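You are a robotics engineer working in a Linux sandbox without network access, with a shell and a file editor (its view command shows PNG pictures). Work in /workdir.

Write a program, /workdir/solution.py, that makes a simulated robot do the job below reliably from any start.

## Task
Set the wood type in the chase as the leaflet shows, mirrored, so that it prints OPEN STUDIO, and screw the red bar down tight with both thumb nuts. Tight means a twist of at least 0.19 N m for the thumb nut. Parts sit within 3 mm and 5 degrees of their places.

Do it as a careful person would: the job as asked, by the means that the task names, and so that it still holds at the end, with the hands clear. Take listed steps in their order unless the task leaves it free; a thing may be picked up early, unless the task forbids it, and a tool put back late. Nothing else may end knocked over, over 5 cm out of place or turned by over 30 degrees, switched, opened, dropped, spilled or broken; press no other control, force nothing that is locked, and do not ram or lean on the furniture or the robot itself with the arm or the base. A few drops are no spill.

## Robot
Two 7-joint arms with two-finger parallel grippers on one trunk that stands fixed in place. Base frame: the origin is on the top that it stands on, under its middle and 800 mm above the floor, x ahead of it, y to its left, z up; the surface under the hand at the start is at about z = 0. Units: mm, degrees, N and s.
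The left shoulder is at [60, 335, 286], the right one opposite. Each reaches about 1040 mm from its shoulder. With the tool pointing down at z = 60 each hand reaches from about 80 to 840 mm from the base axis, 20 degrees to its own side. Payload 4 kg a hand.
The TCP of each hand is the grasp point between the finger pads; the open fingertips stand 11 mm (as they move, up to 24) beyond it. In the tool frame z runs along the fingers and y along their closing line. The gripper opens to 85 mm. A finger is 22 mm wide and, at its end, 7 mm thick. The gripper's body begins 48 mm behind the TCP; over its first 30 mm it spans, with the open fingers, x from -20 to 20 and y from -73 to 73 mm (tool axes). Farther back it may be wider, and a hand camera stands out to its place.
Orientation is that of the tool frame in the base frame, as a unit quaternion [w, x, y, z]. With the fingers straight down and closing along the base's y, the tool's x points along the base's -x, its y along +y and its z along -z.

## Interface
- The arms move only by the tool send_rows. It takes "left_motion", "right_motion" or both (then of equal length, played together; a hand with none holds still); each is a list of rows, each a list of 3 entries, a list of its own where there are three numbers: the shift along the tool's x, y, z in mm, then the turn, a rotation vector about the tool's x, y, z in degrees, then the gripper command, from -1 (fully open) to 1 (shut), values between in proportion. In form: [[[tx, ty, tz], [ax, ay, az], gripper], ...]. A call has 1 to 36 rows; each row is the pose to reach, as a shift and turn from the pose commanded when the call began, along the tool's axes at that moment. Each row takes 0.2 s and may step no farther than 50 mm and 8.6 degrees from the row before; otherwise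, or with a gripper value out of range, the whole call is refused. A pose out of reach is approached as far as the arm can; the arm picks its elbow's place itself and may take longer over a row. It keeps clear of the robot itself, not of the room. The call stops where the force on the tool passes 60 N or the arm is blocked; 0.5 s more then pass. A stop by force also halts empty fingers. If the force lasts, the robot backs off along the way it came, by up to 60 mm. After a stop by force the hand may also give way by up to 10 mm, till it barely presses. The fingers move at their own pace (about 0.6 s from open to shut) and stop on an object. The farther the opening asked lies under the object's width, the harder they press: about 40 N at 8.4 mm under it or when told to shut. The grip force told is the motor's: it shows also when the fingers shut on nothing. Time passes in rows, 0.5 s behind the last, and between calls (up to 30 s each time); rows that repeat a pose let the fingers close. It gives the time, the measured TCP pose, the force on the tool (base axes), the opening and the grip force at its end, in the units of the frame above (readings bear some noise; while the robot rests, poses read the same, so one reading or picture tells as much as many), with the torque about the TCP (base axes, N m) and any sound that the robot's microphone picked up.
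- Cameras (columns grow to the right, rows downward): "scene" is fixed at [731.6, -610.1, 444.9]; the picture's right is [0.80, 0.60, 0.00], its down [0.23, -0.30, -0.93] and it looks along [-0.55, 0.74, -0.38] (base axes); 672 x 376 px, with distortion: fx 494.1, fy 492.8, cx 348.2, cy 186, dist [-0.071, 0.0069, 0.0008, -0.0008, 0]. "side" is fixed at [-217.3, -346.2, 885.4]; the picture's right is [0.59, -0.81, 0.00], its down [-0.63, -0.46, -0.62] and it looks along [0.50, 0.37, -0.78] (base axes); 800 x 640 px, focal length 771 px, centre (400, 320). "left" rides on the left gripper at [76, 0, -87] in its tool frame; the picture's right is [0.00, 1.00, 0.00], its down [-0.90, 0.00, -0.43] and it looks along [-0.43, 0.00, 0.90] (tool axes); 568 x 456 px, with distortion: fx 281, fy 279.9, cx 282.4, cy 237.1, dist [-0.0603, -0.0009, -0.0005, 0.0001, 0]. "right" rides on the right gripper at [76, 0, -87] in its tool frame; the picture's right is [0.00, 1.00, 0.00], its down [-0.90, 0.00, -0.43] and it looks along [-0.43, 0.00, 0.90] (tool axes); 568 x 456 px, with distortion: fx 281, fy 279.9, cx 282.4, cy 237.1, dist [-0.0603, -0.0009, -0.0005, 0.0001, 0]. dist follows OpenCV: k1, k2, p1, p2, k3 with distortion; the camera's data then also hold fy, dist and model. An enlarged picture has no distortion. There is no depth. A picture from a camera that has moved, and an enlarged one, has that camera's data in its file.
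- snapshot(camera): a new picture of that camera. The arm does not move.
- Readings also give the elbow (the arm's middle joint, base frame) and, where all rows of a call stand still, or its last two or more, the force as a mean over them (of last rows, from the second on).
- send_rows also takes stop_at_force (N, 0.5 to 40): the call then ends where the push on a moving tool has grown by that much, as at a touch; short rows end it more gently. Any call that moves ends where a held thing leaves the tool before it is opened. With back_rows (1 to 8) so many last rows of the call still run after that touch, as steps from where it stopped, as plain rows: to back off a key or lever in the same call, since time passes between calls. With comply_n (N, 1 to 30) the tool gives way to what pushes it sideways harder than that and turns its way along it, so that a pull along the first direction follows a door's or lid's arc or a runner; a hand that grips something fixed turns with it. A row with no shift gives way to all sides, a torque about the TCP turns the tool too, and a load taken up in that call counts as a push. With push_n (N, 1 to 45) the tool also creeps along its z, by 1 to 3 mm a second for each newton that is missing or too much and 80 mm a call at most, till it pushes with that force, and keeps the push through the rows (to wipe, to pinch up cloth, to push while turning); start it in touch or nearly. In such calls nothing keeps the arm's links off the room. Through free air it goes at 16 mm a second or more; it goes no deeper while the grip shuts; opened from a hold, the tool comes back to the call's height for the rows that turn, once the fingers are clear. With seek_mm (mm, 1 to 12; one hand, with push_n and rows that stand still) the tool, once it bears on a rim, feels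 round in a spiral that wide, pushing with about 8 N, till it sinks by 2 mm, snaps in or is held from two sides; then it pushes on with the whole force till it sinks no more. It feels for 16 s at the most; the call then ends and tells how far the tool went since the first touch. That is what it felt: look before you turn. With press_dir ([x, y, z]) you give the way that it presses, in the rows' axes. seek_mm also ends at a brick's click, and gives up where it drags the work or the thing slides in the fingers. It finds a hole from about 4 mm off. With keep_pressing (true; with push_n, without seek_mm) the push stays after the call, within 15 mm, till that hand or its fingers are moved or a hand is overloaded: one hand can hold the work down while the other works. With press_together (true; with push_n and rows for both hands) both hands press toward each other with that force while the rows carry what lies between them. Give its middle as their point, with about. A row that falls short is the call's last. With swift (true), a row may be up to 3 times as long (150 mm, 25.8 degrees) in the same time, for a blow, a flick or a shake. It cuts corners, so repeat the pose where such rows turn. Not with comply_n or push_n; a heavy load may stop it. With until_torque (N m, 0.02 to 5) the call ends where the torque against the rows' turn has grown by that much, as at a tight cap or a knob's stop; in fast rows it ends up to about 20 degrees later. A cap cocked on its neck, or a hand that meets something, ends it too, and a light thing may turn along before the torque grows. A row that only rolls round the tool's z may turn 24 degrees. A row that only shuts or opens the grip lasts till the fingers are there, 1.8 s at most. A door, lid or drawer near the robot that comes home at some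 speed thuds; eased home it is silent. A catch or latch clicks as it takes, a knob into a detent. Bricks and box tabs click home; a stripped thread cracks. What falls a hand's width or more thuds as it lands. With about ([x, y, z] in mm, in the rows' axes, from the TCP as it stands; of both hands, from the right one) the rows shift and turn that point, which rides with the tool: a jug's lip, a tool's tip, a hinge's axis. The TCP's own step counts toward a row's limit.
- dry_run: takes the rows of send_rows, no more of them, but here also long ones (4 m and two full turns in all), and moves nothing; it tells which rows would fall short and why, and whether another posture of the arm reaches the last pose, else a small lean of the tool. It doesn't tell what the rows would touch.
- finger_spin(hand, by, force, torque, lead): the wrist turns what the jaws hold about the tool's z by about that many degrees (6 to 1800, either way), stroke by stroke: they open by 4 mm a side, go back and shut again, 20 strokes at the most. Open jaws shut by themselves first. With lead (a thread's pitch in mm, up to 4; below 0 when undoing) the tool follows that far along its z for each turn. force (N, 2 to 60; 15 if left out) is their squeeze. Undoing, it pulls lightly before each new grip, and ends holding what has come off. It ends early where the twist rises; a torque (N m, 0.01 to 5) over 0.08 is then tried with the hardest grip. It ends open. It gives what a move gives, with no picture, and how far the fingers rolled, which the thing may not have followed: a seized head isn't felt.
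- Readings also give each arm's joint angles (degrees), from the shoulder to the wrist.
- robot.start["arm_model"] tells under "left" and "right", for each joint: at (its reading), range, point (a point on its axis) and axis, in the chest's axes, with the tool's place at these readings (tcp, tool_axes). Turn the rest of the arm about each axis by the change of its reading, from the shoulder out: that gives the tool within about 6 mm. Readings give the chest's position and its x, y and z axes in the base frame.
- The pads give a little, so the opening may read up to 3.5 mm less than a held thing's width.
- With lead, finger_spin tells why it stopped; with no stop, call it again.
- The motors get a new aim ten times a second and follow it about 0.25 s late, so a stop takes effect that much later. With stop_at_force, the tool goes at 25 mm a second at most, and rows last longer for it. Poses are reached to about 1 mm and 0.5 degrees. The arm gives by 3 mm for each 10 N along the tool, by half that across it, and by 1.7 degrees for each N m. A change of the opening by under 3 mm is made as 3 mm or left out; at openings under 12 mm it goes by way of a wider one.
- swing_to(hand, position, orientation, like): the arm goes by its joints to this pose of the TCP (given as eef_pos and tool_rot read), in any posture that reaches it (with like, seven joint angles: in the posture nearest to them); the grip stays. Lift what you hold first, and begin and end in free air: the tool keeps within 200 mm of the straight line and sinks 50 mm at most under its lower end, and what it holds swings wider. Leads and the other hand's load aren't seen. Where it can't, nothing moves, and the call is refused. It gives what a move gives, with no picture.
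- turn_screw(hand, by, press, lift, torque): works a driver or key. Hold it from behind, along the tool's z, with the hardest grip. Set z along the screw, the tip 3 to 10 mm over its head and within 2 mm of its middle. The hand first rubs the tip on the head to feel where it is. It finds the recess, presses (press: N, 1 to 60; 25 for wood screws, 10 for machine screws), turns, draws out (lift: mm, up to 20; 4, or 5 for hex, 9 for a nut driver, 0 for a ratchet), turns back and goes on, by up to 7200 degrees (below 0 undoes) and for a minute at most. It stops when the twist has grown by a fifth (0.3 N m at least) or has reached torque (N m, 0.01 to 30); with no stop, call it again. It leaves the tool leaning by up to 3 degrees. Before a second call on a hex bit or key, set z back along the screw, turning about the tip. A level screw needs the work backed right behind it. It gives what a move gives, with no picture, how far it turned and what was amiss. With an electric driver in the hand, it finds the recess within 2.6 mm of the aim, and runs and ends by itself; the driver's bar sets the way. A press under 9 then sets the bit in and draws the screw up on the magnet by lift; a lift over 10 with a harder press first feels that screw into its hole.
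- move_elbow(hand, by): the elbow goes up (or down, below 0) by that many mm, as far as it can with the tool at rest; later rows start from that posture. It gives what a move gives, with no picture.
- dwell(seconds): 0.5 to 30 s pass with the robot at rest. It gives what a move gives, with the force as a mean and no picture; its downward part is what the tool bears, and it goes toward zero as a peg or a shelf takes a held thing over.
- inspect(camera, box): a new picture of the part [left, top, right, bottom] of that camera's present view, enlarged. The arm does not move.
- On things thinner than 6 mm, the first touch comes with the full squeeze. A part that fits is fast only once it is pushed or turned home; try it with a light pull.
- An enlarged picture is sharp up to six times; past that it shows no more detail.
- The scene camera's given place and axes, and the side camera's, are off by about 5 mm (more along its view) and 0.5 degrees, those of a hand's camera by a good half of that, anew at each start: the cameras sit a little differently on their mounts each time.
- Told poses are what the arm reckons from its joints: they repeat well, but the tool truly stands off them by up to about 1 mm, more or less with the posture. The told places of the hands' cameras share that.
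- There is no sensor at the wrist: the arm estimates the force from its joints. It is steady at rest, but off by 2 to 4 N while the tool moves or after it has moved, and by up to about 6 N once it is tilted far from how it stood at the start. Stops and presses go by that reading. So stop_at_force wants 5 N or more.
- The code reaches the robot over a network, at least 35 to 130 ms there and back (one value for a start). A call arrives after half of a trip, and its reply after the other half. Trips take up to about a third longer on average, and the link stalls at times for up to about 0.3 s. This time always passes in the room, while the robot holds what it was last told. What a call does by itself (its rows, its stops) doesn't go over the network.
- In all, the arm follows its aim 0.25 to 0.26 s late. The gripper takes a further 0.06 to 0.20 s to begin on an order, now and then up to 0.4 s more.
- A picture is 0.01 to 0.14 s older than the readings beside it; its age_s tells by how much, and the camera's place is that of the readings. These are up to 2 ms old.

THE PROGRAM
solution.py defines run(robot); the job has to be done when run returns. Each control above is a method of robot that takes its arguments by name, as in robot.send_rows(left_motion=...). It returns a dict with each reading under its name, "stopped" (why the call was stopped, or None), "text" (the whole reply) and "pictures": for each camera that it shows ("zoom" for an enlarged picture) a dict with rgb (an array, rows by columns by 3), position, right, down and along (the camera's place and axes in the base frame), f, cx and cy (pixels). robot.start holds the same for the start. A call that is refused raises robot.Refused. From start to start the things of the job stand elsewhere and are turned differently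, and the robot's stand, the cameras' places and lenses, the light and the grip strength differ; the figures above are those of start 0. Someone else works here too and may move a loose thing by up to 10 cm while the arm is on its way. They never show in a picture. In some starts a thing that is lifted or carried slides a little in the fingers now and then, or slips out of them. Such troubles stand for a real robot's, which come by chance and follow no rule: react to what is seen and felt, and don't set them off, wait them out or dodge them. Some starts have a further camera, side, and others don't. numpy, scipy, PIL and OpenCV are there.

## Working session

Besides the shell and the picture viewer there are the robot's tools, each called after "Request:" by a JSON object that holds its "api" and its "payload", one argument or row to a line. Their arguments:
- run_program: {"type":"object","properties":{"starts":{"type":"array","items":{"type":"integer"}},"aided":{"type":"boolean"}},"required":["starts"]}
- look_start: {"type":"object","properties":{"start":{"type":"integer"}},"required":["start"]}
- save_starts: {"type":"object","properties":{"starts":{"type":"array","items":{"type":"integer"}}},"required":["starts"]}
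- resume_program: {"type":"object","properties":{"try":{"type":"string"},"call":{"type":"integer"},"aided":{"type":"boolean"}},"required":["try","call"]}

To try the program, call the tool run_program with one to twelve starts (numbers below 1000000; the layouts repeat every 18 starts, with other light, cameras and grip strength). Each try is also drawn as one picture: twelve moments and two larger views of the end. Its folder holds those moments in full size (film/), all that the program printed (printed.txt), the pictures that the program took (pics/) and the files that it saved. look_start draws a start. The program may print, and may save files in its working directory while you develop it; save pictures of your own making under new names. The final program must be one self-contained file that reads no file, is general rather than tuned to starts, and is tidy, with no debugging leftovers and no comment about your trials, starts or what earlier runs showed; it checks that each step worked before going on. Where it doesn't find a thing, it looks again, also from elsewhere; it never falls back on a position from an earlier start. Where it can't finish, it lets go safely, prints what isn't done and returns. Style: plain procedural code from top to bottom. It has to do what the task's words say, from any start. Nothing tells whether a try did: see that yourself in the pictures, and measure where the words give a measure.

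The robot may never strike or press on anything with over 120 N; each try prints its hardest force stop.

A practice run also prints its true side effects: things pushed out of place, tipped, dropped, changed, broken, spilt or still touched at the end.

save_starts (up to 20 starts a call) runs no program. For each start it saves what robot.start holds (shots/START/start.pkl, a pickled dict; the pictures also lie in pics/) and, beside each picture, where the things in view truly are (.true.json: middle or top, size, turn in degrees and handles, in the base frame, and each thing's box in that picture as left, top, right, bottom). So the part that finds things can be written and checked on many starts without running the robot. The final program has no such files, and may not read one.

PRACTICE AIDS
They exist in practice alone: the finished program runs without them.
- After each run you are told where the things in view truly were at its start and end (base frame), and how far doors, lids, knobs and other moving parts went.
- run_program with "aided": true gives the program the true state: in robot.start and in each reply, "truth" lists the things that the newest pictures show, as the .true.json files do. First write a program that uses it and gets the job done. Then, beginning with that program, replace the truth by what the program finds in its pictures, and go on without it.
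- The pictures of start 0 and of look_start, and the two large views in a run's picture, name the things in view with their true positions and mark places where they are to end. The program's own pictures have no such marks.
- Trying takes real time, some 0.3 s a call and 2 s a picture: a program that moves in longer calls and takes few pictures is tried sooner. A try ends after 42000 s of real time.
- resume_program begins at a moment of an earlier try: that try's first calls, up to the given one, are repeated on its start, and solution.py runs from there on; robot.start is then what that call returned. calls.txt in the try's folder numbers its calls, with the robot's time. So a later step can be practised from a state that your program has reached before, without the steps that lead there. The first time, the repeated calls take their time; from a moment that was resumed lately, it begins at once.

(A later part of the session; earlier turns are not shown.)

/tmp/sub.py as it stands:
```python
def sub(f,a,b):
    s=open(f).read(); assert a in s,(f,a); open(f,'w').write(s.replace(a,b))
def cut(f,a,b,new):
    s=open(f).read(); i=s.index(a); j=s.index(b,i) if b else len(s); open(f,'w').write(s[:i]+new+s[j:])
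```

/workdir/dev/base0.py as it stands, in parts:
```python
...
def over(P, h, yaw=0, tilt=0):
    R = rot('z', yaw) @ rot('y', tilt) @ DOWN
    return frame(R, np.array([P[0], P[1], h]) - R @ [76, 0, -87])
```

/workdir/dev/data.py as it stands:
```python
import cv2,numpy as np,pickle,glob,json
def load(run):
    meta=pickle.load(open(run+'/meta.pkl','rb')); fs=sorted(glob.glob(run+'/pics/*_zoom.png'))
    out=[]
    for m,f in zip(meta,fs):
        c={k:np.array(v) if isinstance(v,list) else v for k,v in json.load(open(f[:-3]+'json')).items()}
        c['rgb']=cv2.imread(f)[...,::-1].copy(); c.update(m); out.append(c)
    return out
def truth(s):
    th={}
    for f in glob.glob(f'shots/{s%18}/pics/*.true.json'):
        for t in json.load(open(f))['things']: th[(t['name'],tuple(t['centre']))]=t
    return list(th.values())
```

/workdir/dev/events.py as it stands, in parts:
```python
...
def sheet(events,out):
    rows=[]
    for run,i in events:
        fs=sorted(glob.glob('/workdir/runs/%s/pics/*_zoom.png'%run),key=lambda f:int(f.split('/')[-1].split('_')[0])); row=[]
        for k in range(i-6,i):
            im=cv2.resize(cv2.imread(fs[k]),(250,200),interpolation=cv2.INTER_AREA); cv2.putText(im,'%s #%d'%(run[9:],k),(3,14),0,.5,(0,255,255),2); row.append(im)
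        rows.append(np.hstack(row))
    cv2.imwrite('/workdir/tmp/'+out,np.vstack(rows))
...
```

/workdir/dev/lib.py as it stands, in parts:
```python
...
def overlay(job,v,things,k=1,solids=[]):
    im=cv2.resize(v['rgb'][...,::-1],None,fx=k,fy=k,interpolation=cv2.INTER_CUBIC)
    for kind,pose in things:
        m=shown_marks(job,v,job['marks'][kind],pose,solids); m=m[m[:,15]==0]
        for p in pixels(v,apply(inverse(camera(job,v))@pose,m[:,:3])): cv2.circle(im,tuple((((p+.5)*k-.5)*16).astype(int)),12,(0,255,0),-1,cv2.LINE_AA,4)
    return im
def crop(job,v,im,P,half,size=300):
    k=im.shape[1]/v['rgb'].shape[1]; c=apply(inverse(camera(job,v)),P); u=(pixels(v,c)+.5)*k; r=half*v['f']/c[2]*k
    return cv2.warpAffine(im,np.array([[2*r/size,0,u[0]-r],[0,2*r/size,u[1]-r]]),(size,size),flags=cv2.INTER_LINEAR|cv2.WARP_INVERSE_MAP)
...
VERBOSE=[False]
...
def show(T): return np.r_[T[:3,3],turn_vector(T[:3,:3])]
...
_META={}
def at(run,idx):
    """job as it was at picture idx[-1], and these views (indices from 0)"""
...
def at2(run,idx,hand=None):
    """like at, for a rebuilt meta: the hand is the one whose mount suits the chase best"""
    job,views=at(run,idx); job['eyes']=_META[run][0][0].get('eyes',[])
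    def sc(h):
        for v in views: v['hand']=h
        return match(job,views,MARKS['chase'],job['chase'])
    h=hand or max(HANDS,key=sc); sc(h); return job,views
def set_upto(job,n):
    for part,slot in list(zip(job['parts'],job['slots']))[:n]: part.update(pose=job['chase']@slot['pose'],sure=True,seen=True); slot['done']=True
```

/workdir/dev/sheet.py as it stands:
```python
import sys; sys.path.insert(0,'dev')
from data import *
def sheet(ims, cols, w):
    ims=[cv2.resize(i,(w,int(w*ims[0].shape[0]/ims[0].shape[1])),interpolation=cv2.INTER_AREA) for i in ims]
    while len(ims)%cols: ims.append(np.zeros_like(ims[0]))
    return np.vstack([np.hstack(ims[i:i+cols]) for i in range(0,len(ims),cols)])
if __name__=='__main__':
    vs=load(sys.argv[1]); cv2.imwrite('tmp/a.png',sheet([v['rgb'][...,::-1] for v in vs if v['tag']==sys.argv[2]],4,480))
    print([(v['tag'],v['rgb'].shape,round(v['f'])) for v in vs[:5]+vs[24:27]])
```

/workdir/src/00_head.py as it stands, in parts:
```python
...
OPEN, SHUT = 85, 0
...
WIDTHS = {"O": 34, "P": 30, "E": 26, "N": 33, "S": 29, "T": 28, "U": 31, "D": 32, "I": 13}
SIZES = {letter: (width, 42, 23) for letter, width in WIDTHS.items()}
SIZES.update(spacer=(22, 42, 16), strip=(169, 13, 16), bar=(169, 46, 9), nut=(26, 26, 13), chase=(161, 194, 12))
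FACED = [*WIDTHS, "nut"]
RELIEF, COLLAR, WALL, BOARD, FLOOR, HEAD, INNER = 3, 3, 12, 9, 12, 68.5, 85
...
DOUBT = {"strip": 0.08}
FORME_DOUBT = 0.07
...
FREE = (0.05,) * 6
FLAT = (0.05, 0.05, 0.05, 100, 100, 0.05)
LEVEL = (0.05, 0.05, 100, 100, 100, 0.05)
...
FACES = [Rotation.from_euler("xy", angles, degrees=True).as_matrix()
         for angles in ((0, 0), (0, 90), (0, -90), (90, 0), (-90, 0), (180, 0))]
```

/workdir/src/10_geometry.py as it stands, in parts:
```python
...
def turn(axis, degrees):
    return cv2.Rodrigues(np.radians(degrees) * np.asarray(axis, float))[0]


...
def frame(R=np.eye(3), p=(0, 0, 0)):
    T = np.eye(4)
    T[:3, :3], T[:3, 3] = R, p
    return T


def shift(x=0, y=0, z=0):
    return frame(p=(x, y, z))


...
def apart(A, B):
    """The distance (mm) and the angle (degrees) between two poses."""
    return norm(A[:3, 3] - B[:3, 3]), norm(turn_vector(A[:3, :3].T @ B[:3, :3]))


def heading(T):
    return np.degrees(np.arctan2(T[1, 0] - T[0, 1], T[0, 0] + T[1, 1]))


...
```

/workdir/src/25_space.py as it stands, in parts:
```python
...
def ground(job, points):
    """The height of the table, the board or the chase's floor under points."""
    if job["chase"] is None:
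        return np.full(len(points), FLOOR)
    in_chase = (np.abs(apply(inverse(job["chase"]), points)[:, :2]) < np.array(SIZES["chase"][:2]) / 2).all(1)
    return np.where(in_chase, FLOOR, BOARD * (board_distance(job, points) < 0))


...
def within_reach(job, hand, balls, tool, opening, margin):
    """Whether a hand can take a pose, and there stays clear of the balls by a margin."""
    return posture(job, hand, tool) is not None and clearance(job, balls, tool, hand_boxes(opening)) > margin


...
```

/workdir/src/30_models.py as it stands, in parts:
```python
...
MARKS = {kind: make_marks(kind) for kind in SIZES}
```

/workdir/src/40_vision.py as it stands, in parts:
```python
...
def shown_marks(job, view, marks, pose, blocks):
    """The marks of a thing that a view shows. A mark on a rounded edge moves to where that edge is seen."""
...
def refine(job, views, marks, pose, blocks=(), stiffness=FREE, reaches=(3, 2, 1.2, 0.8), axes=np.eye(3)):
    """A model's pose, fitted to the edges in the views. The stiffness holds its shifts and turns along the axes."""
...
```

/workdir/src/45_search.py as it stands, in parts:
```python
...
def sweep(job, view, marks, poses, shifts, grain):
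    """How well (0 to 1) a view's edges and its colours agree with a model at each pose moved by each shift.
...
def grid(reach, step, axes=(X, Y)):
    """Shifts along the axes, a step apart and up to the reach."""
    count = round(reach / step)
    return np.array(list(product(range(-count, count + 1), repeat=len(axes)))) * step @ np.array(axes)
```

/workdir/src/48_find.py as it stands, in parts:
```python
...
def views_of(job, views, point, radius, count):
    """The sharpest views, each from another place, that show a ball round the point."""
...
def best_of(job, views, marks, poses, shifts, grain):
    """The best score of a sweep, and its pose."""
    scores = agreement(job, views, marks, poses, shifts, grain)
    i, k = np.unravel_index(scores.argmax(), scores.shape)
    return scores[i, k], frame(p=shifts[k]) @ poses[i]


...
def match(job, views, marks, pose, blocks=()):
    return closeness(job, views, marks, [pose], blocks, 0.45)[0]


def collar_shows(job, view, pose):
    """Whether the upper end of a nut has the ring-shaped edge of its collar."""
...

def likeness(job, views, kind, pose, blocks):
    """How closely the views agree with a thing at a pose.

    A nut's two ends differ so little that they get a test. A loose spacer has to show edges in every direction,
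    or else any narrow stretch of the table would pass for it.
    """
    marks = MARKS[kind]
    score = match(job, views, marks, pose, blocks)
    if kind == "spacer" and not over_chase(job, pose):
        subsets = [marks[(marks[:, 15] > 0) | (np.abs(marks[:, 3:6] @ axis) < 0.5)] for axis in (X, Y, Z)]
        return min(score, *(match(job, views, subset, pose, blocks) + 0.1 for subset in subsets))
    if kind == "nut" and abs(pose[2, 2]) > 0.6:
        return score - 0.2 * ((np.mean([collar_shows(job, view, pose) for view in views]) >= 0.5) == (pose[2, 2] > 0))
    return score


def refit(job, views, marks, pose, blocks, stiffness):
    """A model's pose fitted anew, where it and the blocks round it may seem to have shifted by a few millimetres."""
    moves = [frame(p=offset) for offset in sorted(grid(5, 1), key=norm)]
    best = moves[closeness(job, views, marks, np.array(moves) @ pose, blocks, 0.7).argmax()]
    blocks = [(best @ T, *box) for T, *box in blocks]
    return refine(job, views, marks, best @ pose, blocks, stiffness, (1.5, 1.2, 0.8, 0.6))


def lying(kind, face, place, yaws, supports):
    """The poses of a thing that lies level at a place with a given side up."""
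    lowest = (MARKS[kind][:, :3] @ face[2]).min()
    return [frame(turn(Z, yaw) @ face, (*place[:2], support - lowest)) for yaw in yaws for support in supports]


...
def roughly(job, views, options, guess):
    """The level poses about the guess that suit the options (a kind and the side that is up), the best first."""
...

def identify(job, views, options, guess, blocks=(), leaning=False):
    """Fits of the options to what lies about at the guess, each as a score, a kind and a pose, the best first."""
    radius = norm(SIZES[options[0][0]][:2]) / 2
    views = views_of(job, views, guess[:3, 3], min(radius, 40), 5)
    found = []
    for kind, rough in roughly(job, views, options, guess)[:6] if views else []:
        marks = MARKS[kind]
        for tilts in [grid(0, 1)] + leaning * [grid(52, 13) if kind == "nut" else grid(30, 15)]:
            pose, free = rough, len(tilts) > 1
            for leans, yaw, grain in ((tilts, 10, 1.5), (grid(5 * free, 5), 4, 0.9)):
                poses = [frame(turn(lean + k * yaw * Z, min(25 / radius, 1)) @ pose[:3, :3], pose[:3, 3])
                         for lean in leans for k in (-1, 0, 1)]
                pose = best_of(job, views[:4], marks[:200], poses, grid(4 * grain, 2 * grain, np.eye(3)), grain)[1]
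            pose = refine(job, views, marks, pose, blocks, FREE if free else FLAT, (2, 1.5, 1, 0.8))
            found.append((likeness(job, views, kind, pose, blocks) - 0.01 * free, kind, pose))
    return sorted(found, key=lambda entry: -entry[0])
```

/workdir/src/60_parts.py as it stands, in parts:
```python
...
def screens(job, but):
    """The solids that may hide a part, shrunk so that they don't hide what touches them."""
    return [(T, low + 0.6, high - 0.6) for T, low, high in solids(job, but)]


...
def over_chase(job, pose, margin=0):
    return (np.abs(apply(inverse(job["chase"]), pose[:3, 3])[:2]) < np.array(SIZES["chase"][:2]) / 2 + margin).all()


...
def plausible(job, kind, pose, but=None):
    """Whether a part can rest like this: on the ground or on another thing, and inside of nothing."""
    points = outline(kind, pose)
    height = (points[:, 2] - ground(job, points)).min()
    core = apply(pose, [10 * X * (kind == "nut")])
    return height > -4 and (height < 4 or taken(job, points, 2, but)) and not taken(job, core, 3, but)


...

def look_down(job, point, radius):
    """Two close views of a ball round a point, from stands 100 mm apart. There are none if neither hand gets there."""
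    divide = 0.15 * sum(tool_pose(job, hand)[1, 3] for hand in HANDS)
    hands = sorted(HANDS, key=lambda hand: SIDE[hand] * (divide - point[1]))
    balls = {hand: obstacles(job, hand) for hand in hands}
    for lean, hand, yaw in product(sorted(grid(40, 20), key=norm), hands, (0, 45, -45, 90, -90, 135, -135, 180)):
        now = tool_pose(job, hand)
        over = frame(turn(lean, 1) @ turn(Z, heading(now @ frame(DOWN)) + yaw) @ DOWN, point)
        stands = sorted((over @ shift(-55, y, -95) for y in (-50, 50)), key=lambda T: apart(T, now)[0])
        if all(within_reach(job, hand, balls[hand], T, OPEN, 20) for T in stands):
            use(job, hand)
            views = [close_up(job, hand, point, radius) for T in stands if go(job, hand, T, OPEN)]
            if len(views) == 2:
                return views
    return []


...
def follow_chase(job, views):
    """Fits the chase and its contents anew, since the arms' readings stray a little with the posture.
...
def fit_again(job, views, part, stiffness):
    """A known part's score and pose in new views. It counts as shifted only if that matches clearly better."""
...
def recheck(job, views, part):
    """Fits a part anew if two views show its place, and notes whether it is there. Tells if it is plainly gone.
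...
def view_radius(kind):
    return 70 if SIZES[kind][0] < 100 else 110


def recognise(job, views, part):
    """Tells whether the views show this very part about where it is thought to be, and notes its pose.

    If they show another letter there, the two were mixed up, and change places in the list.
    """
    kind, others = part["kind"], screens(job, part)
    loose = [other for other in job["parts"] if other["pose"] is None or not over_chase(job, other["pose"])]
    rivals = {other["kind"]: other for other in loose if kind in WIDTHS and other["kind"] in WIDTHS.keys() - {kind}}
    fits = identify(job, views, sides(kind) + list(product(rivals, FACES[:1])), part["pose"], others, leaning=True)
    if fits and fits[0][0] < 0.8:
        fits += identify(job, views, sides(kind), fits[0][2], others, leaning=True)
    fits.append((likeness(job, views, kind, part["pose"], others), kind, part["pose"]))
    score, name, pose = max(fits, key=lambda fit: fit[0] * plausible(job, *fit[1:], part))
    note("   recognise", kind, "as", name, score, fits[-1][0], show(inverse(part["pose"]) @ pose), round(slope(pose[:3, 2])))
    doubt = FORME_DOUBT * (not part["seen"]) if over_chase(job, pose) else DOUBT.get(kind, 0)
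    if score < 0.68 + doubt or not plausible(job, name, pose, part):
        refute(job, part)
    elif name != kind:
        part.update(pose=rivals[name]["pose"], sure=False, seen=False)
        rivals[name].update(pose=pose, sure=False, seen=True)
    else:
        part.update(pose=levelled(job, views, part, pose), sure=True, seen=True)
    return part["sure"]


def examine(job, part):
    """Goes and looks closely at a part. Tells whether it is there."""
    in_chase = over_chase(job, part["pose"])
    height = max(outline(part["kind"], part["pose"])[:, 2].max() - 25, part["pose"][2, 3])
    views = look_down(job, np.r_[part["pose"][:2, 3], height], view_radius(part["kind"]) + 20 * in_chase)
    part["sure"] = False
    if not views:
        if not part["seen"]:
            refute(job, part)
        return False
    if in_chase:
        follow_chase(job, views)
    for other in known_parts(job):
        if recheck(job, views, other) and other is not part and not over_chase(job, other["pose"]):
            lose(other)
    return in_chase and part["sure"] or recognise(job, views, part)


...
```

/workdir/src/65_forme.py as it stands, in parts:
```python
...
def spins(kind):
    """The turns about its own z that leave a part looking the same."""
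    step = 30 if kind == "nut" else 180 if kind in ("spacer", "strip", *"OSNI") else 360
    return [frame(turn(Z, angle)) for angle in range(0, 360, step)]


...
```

View /workdir/tmp/a.png

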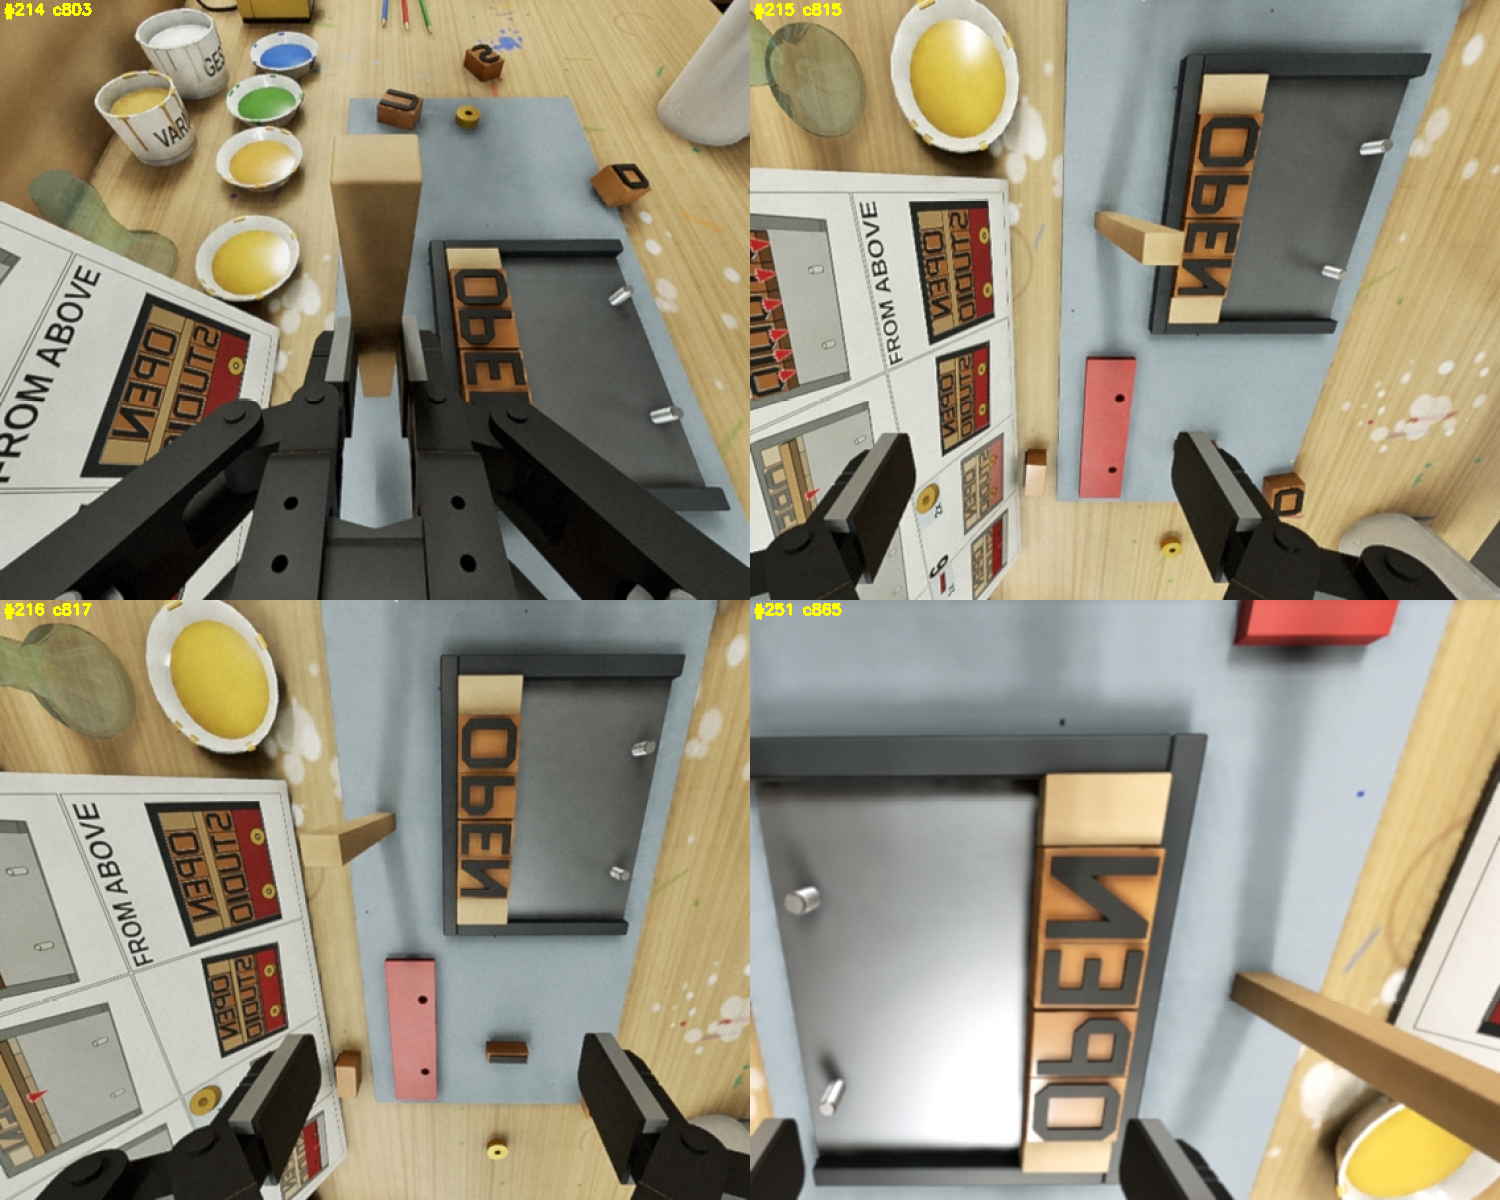

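```bash
cd /workdir && cat > dev/x.py <<'E'
exec(open('/workdir/dev/lib.py').read())
VERBOSE[0]=True
run='runs/036_start94'
job,views=at2(run,[215,216]); set_upto(job,6); part=job['parts'][6]; print(views[0]['hand'])
poses=lying('strip',FACES[1],np.array([420,-30]),range(0,180,15),[9])
s,p=best_of(job,views,MARKS['strip'][:250],poses,grid(30,2),1.2); print(s,show(p))
p=refine(job,views,MARKS['strip'],p,(),LEVEL); print(show(p),likeness(job,views,'strip',p,screens(job,part)))
for v in views:
    print(sweep(job,v,shown_marks(job,v,MARKS['strip'],p,[]),np.array([p]),np.zeros((1,3)),.45).ravel())
cv2.imwrite('tmp/a.png',np.hstack([crop(job,v,overlay(job,v,[('strip',p)],3),p[:3,3]+(0,0,30),60,500) for v in views]))
for d in (0,2,4,6):
    part.update(pose=shift(d,d/2)@p@frame(turn(Y,d/3)),sure=False,seen=True); recheck(job,views,part); print(d,part['sure'])
E
python3 dev/x.py; grep -h -B2 -A9 "plan strip staged" runs/020_start34/log.txt | cut -c1-140 | head -50
```

```text
left
0.62997866 [426.   -38.    93.5  -69.28  69.28  69.28]
[427.06 -38.42  93.5  -74.6   65.69  74.6 ] 0.6195408
[0.42 1.  ]
[0.31 0.96]
   recheck strip 2 [0.62 0.56] [ 0.35 -0.14  0.01  0.15 -0.1  -0.09]
0 False
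   recheck strip 2 [0.59 0.56] [ 0.15  1.27 -0.66  0.59 -0.5   0.94]
2 False
   recheck strip 2 [0.53 0.54] [ 0.18 -0.35 -5.   -0.19 -0.15  0.2 ]
4 False
   recheck strip 2 [0.52 0.52] [ 0.31 -0.22 -0.43  0.19  0.19  0.41]
6 False
[580 #50]    recheck strip 0.72 True [-0.65 -0.34  0.93 -2.34 -0.75  0.23]
[580 #50]    recognise strip as strip 0.86 0.68 [ -6.06   1.03  -1.1   -0.02 129.17 125.36] 92
[580 #50]    plan strip staged 1.38 4
[586 #51]    reach strip right 0.96 [-0.16 -5.6 ] 24.0
[598 #51]   send right stopped in row 2 (right hand): the held thing left the tool; the commanded  [] F [-0.1, 0.1, 1.2] off 0.2 0.2
[598 #51]    gripped 16.0 0.0 [-0.1, 0.1, 1.2]
[601 #51] strip step 6 [360.09  -0.78  15.9 ]
[604 #53]    recheck strip 0.03 False [-0.01 -0.27 -0.38 -0.1   0.82 -0.28]
[604 #53]    recognise strip as strip 0.45 0.02 [ -5.63   6.12 -28.09 -92.16  -5.9   -9.37] 5
[604 #53] strip step 7 None
[638 #85]    recheck nut 0.64 False [-0.1   0.02  0.18 -0.72  0.97  0.01]
[638 #85]    recheck nut 0.66 False [ 0.11  0.11  0.66 -0.07 -0.27 -0.08]
--
[638 #85] strip step 8 [392.3   -0.92  14.83]
[665 #87]    recognise strip as strip 0.88 0.88 [-0.04  0.02  0.02 -0.42  0.01  0.02] 89
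[665 #87]    plan strip staged 4.19 6
[676 #88]    reach strip right 0.96 [-0.31 -0.31] 24.0
[688 #88]    gripped 16.0 16.1 [-0.9, -1.0, 0.6]
[699 #89]    load [0.82 0.69] [-0.24  0.18 -0.   -0.   -0.01 -0.36]
[709 #89]    landing strip [-0.25  0.21 -0.23] [1.1, 0.4, 1.0]
[712 #89] strip step 9 [429.78  40.21  84.52]
[719 #91]    recognise strip as strip 0.74 0.74 [0. 0. 0. 0. 0. 0.] 90
[719 #91]    plan strip staged 4.2 1
[742 #92]    reach strip left 0.79 [2.35 4.02] 29.0
[754 #92]    gripped 13.0 12.9 [1.2, 1.5, -1.1]
[761 #93]    load [0.87 0.82] [ 0.04 -0.03 -0.   -0.    0.    0.57]
[771 #93]    landing strip [-0.07 -0.39 -0.21] [1.6, -0.7, -0.6]
[774 #93] strip step 10 [369.93  -0.3   17.39]
[776 #93]   no route left [370.    19.5   80.7   94.72 -93.67  48.64] [365.45  73.89 112.39 166.73 -67.82   0.  ] [  1.9  47.9 -11.4 131.3  
[776 #93]   no route left [370.    19.5   80.7   94.72 -93.67  48.64] [295.64   2.29 112.39 166.73 -67.82   0.  ] [  1.9  47.9 -11.4 131.3  
[776 #93]   no route left [370.    19.5   80.7   94.72 -93.67  48.64] [ 372.64   73.98  112.39   69.81 -165.91   -0.  ] [  1.9  47.9 -11.4 1
[776 #93]   no route left [370.    19.5   80.7   94.72 -93.67  48.64] [ 444.13    4.06  112.39   69.81 -165.91   -0.  ] [  1.9  47.9 -11.4 1
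```

View /workdir/tmp/a.png

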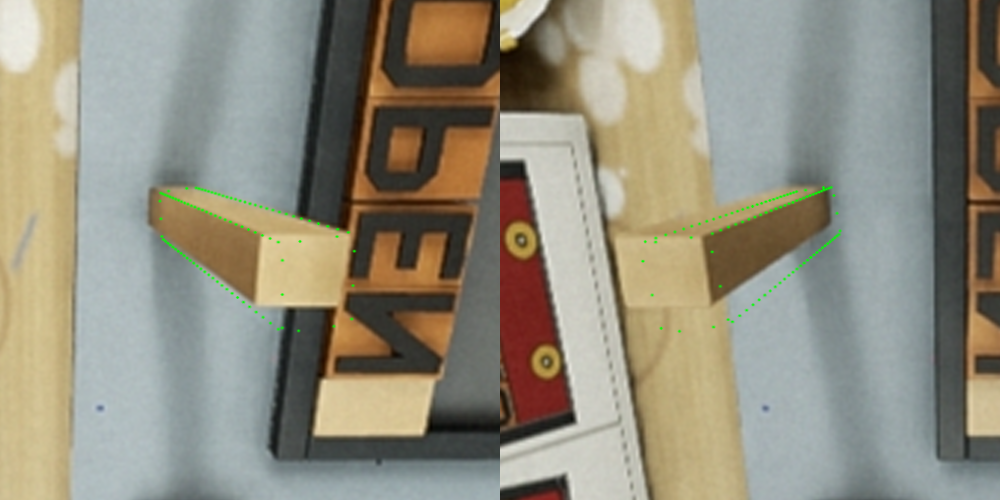

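```bash
cd /workdir && sed -i "s/at2(run,\[215,216\])/at2(run,[215,216],'right')/; s/range(0,180,15),\[9\]/range(0,180,10),[6,9,12]/; s/grid(30,2),1.2/grid(20,1),0.8/" dev/x.py && python3 dev/x.py
```

```text
right
0.6187629 [428.  -38.   90.5   0.   90.    0. ]
[429.87 -39.08  90.5   -1.    90.     1.  ] 0.74945295
[0.68 1.  ]
[0.49 0.97]
   recheck strip 2 [0.74 0.7 ] [-0.01 -0.11 -0.31  0.02  0.2  -0.21]
0 False
   recheck strip 2 [0.63 0.7 ] [ 0.01 -1.07 -2.34  0.07 -0.45 -0.21]
2 False
   recheck strip 2 [0.57 0.69] [ 0.1  -2.03 -4.42  0.04 -1.09 -0.21]
4 False
   recheck strip 2 [0.56 0.71] [ 0.4  -2.94 -6.08  0.41 -1.56 -0.22]
6 False
```

View /workdir/tmp/a.png

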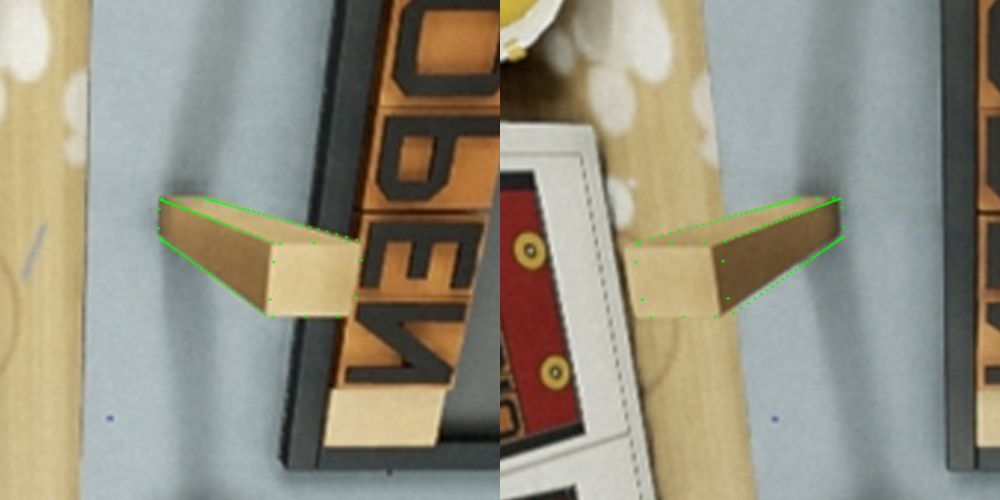

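```bash
cd /workdir
python3 - <<'E'
import glob,json,numpy as np
fs=sorted(glob.glob('/workdir/runs/036_start78/pics/*_zoom.json'),key=lambda f:int(f.split('/')[-1].split('_')[0]))
np.set_printoptions(precision=0,suppress=True)
print([(i,np.array(json.load(open(fs[i]))['position'])) for i in range(47,61)])
E
cat > dev/x.py <<'E'
exec(open('/workdir/dev/lib.py').read())
run='runs/036_start78'; ims=[]
for i,g in ((321,(250,70,38,90)),(323,(250,70,38,90)),(355,(235,0,30,50)),(360,(250,50,16.5,-90)),(362,(250,50,16.5,-90)),(396,(250,50,16.5,-90)),(392,(250,50,16.5,-90))):
    job,views=at2(run,[i,i+1]); set_upto(job,13); part=job['parts'][13]; part['pose']=None
    follow_chase(job,views); others=screens(job,part)
    best=(0,None)
    cands=[]
    for roll in range(-60,61,15):
      for pitch in range(-15,16,5):
        poses=lying('bar',turn(Y,pitch)@turn(X,roll),np.array(g[:2]),range(0,180,5) if i<360 else range(80,101,5),[9,15,24,33])
        cands.append(best_of(job,views,MARKS['bar'][:120],poses,grid(40,4),2))
    fits=[]
    for s,p in sorted(cands,key=lambda c:-c[0])[:5]:
        p=refine(job,views,MARKS['bar'],p,others,FREE,(4,3,2,1.5,1,.8))
        for S in (np.eye(4),frame(turn(Z,180))): fits.append((likeness(job,views,'bar',p@S,others),s,p@S))
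    k=np.argmax([f[0] for f in fits]); p=fits[k][2]
    holes=MARKS['bar'][(MARKS['bar'][:,15]==0)&(np.abs(MARKS['bar'][:,:2])<(60,20)).all(1)]
    print(i,views[0]['hand'],np.array([f[0] for f in fits]),np.array([f[1] for f in fits[::2]]),p[:3,3],p[2,:3],heading(p).round(),'holes',[round(float(match(job,views,holes,p@S,others)),2) for S in (np.eye(4),frame(turn(Z,180)))],plausible(job,'bar',p,part))
    pickle.dump(p,open('tmp/bar78_%d.pkl'%i,'wb'))
    ims.append(crop(job,views[0],overlay(job,views[0],[('bar',p)],2),p[:3,3],100,380))
cv2.imwrite('tmp/a.png',sheet(ims,4,380))
E
time python3 dev/x.py
```

```text
[(47, array([381., 200., 435.])), (48, array([ 268., -105.,  218.])), (49, array([278., -30., 206.])), (50, array([412., -29., 206.])), (51, array([ 421., -105.,  217.])), (52, array([ 345., -181.,  218.])), (53, array([201., 187., 218.])), (54, array([347., 110., 205.])), (55, array([355., 188., 217.])), (56, array([279., 263., 217.])), (57, array([ 423., -158.,  196.])), (58, array([ 524., -159.,  196.])), (59, array([ 421., -131.,  183.])), (60, array([297., -23., 166.]))]
321 right [0.6  0.62 0.73 0.73 0.63 0.63 0.64 0.65 0.58 0.6 ] [0.73 0.73 0.73 0.72 0.71] [252.94  87.39  37.49] [ 0.09 -0.13  0.99] -88.0 holes [0.09, 0.04] True
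323 right [0.54 0.53 0.53 0.55 0.51 0.53 0.52 0.54 0.66 0.63] [0.69 0.67 0.67 0.67 0.67] [242.97 108.35  27.15] [-0.13 -0.13  0.98] 93.0 holes [0.04, 0.04] True
355 right [0.4  0.41 0.43 0.42 0.36 0.37 0.41 0.42 0.47 0.47] [0.56 0.56 0.55 0.55 0.54] [233.31  21.93  52.12] [ 0.27 -0.85  0.45] 80.0 holes [0.0, 0.0] True
360 right [0.77 0.73 0.79 0.74 0.73 0.77 0.73 0.72 0.72 0.74] [0.83 0.81 0.8  0.79 0.79] [254.43  50.58  33.45] [0.   0.62 0.78] 90.0 holes [0.3, 0.06] True
362 right [0.85 0.76 0.85 0.76 0.85 0.76 0.71 0.75 0.68 0.7 ] [0.85 0.83 0.82 0.81 0.81] [255.26  49.92  30.76] [-0.01  0.61  0.79] 90.0 holes [0.5, 0.06] True
396 right [0.7  0.69 0.81 0.74 0.82 0.75 0.59 0.53 0.62 0.56] [0.9  0.87 0.87 0.83 0.83] [255.24  49.48  29.96] [-0.   0.6  0.8] 90.0 holes [0.48, 0.05] True
392 right [0.79 0.74 0.79 0.74 0.69 0.73 0.79 0.73 0.72 0.74] [0.83 0.82 0.81 0.8  0.8 ] [254.57  50.48  33.39] [0.   0.62 0.79] 90.0 holes [0.32, 0.05] True
real	0m12.384s
user	0m12.493s
sys	0m0.212s
```

View /workdir/tmp/a.png

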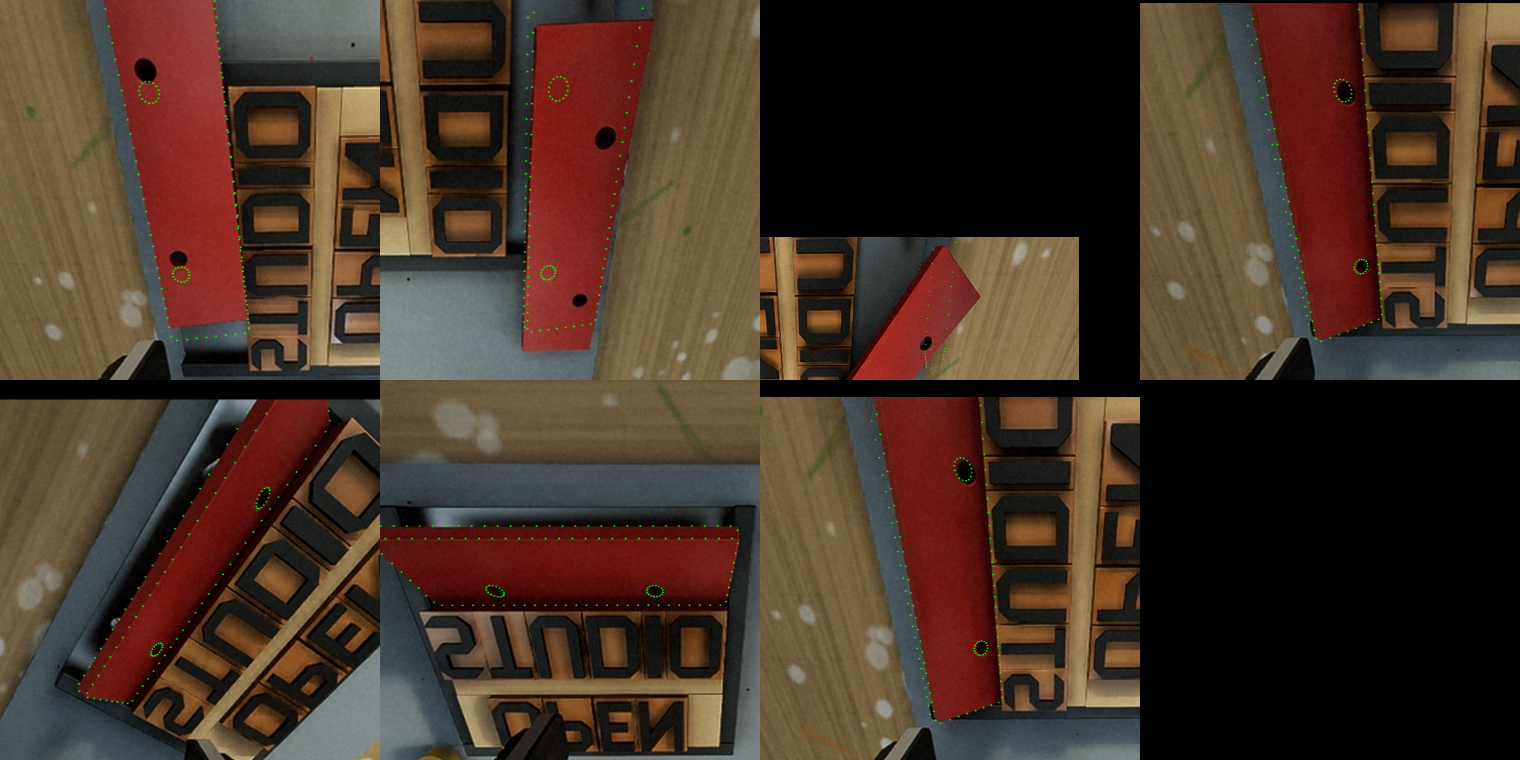

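```bash
cd /workdir && cp -r src tmp/src_036 && cat dev/sub.py
cat src/10_geometry.py | sed -n 1,200p | grep -A3 "^def " | grep -v "^--" | cut -c1-130 | head -70
```

```text
def sub(f,a,b):
    s=open(f).read(); assert a in s,(f,a); open(f,'w').write(s.replace(a,b))
def cut(f,a,b,new):
    s=open(f).read(); i=s.index(a); j=s.index(b,i) if b else len(s); open(f,'w').write(s[:i]+new+s[j:])
def turn(axis, degrees):
    return cv2.Rodrigues(np.radians(degrees) * np.asarray(axis, float))[0]


def turn_vector(R):
    return Rotation.from_matrix(R).as_rotvec(degrees=True)


def frame(R=np.eye(3), p=(0, 0, 0)):
    T = np.eye(4)
    T[:3, :3], T[:3, 3] = R, p
    return T
def shift(x=0, y=0, z=0):
    return frame(p=(x, y, z))


def twist(x):
    """The pose of a shift (mm) and a rotation vector (degrees)."""
    return frame(turn(x[3:6], 1), x[:3])

def inverse(T):
    return frame(T[:3, :3].T, -T[:3, :3].T @ T[:3, 3])


def apply(T, points):
    return np.asarray(points, float) @ T[:3, :3].T + T[:3, 3]


def apart(A, B):
    """The distance (mm) and the angle (degrees) between two poses."""
    return norm(A[:3, 3] - B[:3, 3]), norm(turn_vector(A[:3, :3].T @ B[:3, :3]))

def heading(T):
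    return np.degrees(np.arctan2(T[1, 0] - T[0, 1], T[0, 0] + T[1, 1]))


def slope(direction):
    """The angle of a unit vector from straight up."""
    return np.degrees(np.arccos(np.clip(direction[2], -1, 1)))

def corners(low, high):
    return np.array(list(product(*zip(low, high))), float)


def box_distance(points, low, high):
    """The signed distance of points from a box."""
    out = np.maximum(low - points, points - high)
    return norm(np.maximum(out, 0), axis=-1) + np.minimum(out.max(-1), 0)
def box_surface(low, high, step):
    axes = [np.linspace(a, b, int((b - a) / step) + 2) for a, b in zip(low, high)]
    points = np.stack(np.meshgrid(*axes), -1).reshape(-1, 3)
    return points[((points == low) | (points == high)).any(1)]
```

```bash
cd /workdir && python3 - <<'E'
import sys; sys.path.insert(0,'dev')
from sub import *
sub('src/00_head.py','FACED = [*WIDTHS, "nut"]','FACED, LONG = [*WIDTHS, "nut"], ["strip", "bar"]')
f='src/48_find.py'
cut(f,'def likeness','def refit','''def likeness(job, views, kind, pose, blocks):
    """How closely the views agree with a thing at a pose.

    A nut's two ends differ so little that they get a test. A loose spacer has to show edges in every direction,
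    or else any narrow stretch of the table would pass for it; and the bar has to show its ends and holes.
    """
    marks = MARKS[kind]
    score = match(job, views, marks, pose, blocks)
    if kind == "bar" or kind == "spacer" and not over_chase(job, pose):
        axes = [X] if kind == "bar" else [X, Y, Z]
        subsets = [marks[(marks[:, 15] > 0) | (np.abs(marks[:, 3:6] @ axis) < 0.5)] for axis in axes]
        return min(score, *(match(job, views, subset, pose, blocks) + 0.1 for subset in subsets))
    if kind == "nut" and abs(pose[2, 2]) > 0.6:
        return score - 0.2 * ((np.mean([collar_shows(job, view, pose) for view in views]) >= 0.5) == (pose[2, 2] > 0))
    return score


''')
cut(f,'def identify',None,'''def propped(job, views, kind, guess):
    """The poses about the guess in which a long part may lean on something, the best first."""
    yaws = np.degrees(np.arctan2(guess[1, 0], guess[0, 0])) + np.arange(-12, 13, 4)
    supports, found = ground(job, guess[None, :3, 3]) + (0, 12, 24), []
    for pitch, roll in product(range(-24, 25, 6), range(-45, 46, 15) if kind == "bar" else (0, 45, 90, 135)):
        poses = lying(kind, turn(Y, pitch) @ turn(X, roll), guess[:2, 3], yaws, supports)
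        found.append(best_of(job, views[:3], MARKS[kind][:120], poses, grid(32, 4), 2))
    return [pose for _, pose in sorted(found, key=lambda entry: -entry[0])]


def slid(job, views, kind, pose):
    """A long part's pose, slid along its length and maybe turned end for end, so that its ends and holes match."""
    marks = MARKS[kind][(MARKS[kind][:, 15] == 0) & (np.abs(MARKS[kind][:, 3]) < 0.99)]
    poses = [pose @ frame(turn(Z, yaw), x * X) for x in np.arange(-30, 31, 1.5) for yaw in (0, 180)]
    return best_of(job, views[:4], marks, poses, grid(1, 1), 1)[1]


def fitted(job, views, kind, pose, blocks, free):
    """A thing's score, kind and pose, fitted from a rough pose. If it is free, it may lean another way."""
    marks, stiffness = MARKS[kind], FREE if free else FLAT
    tilts, scale = grid(52 * free, 13) if kind == "nut" else grid(30 * free, 15), min(50 / norm(SIZES[kind][:2]), 1)
    for leans, yaw, grain in ((tilts, 10, 1.5), (grid(5 * free, 5), 4, 0.9)):
        poses = [frame(turn(lean + k * yaw * Z, scale) @ pose[:3, :3], pose[:3, 3])
                 for lean in leans for k in (-1, 0, 1)]
        pose = best_of(job, views[:4], marks[:200], poses, grid(4 * grain, 2 * grain, np.eye(3)), grain)[1]
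    pose = refine(job, views, marks, pose, blocks, stiffness, (2, 1.5, 1, 0.8))
    if kind in LONG:
        pose = refine(job, views, marks, slid(job, views, kind, pose), blocks, stiffness, (2, 1.5, 1, 0.8))
    return likeness(job, views, kind, pose, blocks) - 0.01 * free, kind, pose


def identify(job, views, options, guess, blocks=(), leaning=False):
    """Fits of the options to what lies about at the guess, each as a score, a kind and a pose, the best first."""
    first = options[0][0]
    views = views_of(job, views, guess[:3, 3], min(norm(SIZES[first][:2]) / 2, 40), 5)
    if not views:
        return []
    found = [fitted(job, views, kind, pose, blocks, free)
             for kind, pose in roughly(job, views, options, guess)[:6] for free in range(1 + leaning)]
    if first in LONG and all(score < 0.8 for score, *_ in found):
        found += [fitted(job, views, first, pose, blocks, True) for pose in propped(job, views, first, guess)[:4]]
    return sorted(found, key=lambda entry: -entry[0])
''')
f='src/60_parts.py'
sub(f,'''def look_down(job, point, radius):
    """Two close views of a ball round a point, from stands 100 mm apart. There are none if neither hand gets there."""
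''','''def look_down(job, point, radius, length):
    """Two close views of a ball round a point, from stands 100 mm apart. There are none if neither hand gets there.

    The stands lie across a long part's length, or else they couldn't tell how high its edges are.
    """
''')
sub(f,'''        if all(within_reach(job, hand, balls[hand], T, OPEN, 20) for T in stands):''','''        if abs(over[:3, 1] @ length) < 0.75 and all(within_reach(job, hand, balls[hand], T, OPEN, 20) for T in stands):''')
sub(f,'''    in_chase = over_chase(job, part["pose"])
    height''','''    in_chase, length = over_chase(job, part["pose"]), part["pose"][:3, 0] * (part["kind"] in LONG)
    height''')
sub(f,'view_radius(part["kind"]) + 20 * in_chase)','view_radius(part["kind"]) + 20 * in_chase, length)')
sub(f,'return 70 if SIZES[kind][0] < 100 else 110','return 110 if kind in LONG else 70')
sub(f,'''    fits.append((likeness(job, views, kind, part["pose"], others), kind, part["pose"]))
''','''    score, expected = fit_again(job, views, part, (0.3,) * 6)
    fits.append((score + 0.04 * part["seen"], kind, expected))
''')
sub(f,'''    doubt = FORME_DOUBT * (not part["seen"]) if over_chase(job, pose) else DOUBT.get(kind, 0)
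''','''    unexpected = not part["seen"] or pose is not expected
    doubt = FORME_DOUBT * (not part["seen"]) if over_chase(job, pose) else DOUBT.get(kind, 0) * unexpected
''')
sub(f,'''    If they show another letter there, the two were mixed up, and change places in the list.''','''    A part that was seen before gets the benefit of the doubt at the pose where it is expected. If the views show
    another letter there, the two were mixed up, and change places in the list.''')
E
cat > dev/t_long.py <<'E'
"""replays every logged look at the strip or the bar with the present code"""
import re
SRC=sys.argv[2] if 0 else None
E
cat > dev/t_long.py <<'E'
"""replays logged looks at the strip or the bar with the present code: t_long.py part(0|1)"""
exec(open('/workdir/dev/lib.py').read())
import re
runs=[r for r in sorted(glob.glob('runs/029*')+glob.glob('runs/03[0145]_*')) if glob.glob(r+'/log.txt')][int(sys.argv[1])::2]
for run in runs:
    log=open(run+'/log.txt').read().splitlines(); out=[]
    for l in log:
        m=re.match(r'\[\d+ #(\d+)\] (strip|bar) step \d+ \[',l)
        if not m: continue
        n,kind=int(m[1]),m[2]
        try: job,views=at(run,[n,n+1]); after=[p for p in _META[run][0][n+2]['parts'] if p['kind']==kind][0]
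        except IndexError: continue
        if views[0]['tag']!='close': continue
        part=[p for p in job['parts'] if p['kind']==kind][0]
        if part['pose'] is None: continue
        inch=over_chase(job,part['pose']); par=abs(views[0]['tool'][:3,1]@part['pose'][:3,0])>.75
        if inch: follow_chase(job,views)
        old=match(job,views,MARKS[kind],fit_again(job,views,part,(.3,)*6)[1],screens(job,part)); new=fit_again(job,views,part,(.3,)*6)[0]
        part['sure']=False; recheck(job,views,part); s=part['sure']; p0=part['pose']; recognise(job,views,part)
        d=lambda A,B:'lost' if A is None or B is None else '%.1f/%.0f'%min((apart(A,B@S) for S in spins(kind)),key=lambda x:x[1])
        out.append('%s%d%s%s %.2f>%.2f %s'%(kind[0],n,'c'*int(inch),'p'*int(par),old,new,d(part['pose'],p0 if s else after['pose'])+'!'*(not s)))
    print(run[5:],' | '.join(out),flush=True); _META.clear()
E
time (python3 dev/t_long.py 0 > tmp/o1.txt 2>&1 & python3 dev/t_long.py 1 > tmp/o2.txt 2>&1; wait); cat tmp/o1.txt tmp/o2.txt
```

```text
029_start43 s96 0.93>0.93 0.0/0 | b142 0.92>0.92 0.0/0
029_start46 s119 0.90>0.90 0.0/0 | s123c 0.89>0.89 0.0/0 | s125cp 0.83>0.83 2.4/90 | b163 0.93>0.93 0.0/0
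029_start48 s99 0.92>0.92 0.0/0 | b169 0.94>0.94 0.0/0
030_start51 s170 0.92>0.92 0.0/0 | s174c 0.92>0.92 0.0/0 | s176c 0.89>0.89 0.5/0 | b224 0.93>0.93 0.0/0 | b228 0.93>0.93 0.0/0 | s327c 0.86>0.86 0.0/0
030_start53 s125 0.90>0.90 0.0/0 | b177 0.94>0.94 0.0/0
030_start58 s139 0.92>0.92 0.1/0 | s145c 0.91>0.91 0.0/0 | s147cp 0.81>0.81 0.0/0 | s263c 0.87>0.87 0.2/0 | s437c 0.83>0.83 0.1/0 | b449 0.92>0.92 0.0/0 | b453c 0.88>0.88 0.0/0
031_start56 s93 0.92>0.92 0.0/0 | s97c 0.93>0.93 0.0/0 | s99cp 0.95>0.95 0.0/0 | b139 0.94>0.94 0.0/0
031_start62 s98 0.92>0.92 0.0/0 | b150 0.93>0.93 0.0/0
031_start76 s101 0.93>0.93 0.0/0 | s105c 0.92>0.92 0.0/0 | s107cp 0.87>0.87 0.0/0 | b155 0.93>0.93 0.0/0
034_start60 s316 0.92>0.92 0.0/0 | b362 0.94>0.94 0.0/0
034_start94 
035_start69 s100 0.91>0.91 0.0/0 | b150 0.90>0.90 0.0/0 | b181 0.79>0.75 20.0/7! | b183 0.62>0.58 20.0/0! | b185p 0.91>0.87 0.0/0 | b187p 0.91>0.87 0.0/0 | b189p 0.91>0.87 0.0/0 | b191p 0.91>0.87 0.0/0
029_start45 s98 0.90>0.90 0.0/0 | s102c 0.89>0.89 0.0/0 | s104cp 0.79>0.79 0.0/0 | b334 0.92>0.92 0.0/0
029_start47 s97 0.90>0.90 1.9/0 | s101c 0.90>0.90 0.0/0 | s103cp 0.87>0.87 0.0/0 | b149 0.93>0.93 0.0/0
029_start49 s125p 0.94>0.94 0.0/0 | b171 0.90>0.90 0.0/0
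030_start52 s99 0.91>0.91 0.0/0 | b147 0.91>0.91 0.0/0
030_start54 s131 0.90>0.90 0.0/0 | s135c 0.92>0.92 0.0/0 | s137cp 0.86>0.86 0.0/0
030_start68 s93 0.93>0.93 0.0/0 | b319 0.93>0.93 0.0/0
031_start57 s101 0.89>0.89 0.0/0 | s121 0.62>0.62 lost! | s155 0.92>0.92 0.0/0 | s159c 0.92>0.92 0.0/0 | s161cp 0.86>0.86 0.0/0 | b203 0.94>0.94 0.0/0 | b207c 0.90>0.90 0.0/0
031_start72 s105 0.91>0.91 0.0/0 | s109c 0.92>0.92 0.0/0 | s111cp 0.91>0.91 0.8/0 | b281 0.93>0.93 0.0/0 | b285cp 0.92>0.92 0.0/0
031_start86 s93 0.93>0.93 0.0/0 | b178 0.91>0.91 0.0/0
034_start69 s100 0.91>0.91 0.0/0 | b157 0.92>0.92 0.0/0 | b184 0.91>0.91 0.0/0 | b190 0.89>0.89 0.0/0 | b229 0.94>0.94 0.0/0
035_start68 s93 0.94>0.94 0.0/0 | b139 0.94>0.94 0.0/0
035_start94 s130 0.89>0.89 0.6/0
real	0m32.150s
user	0m59.570s
sys	0m0.592s
```

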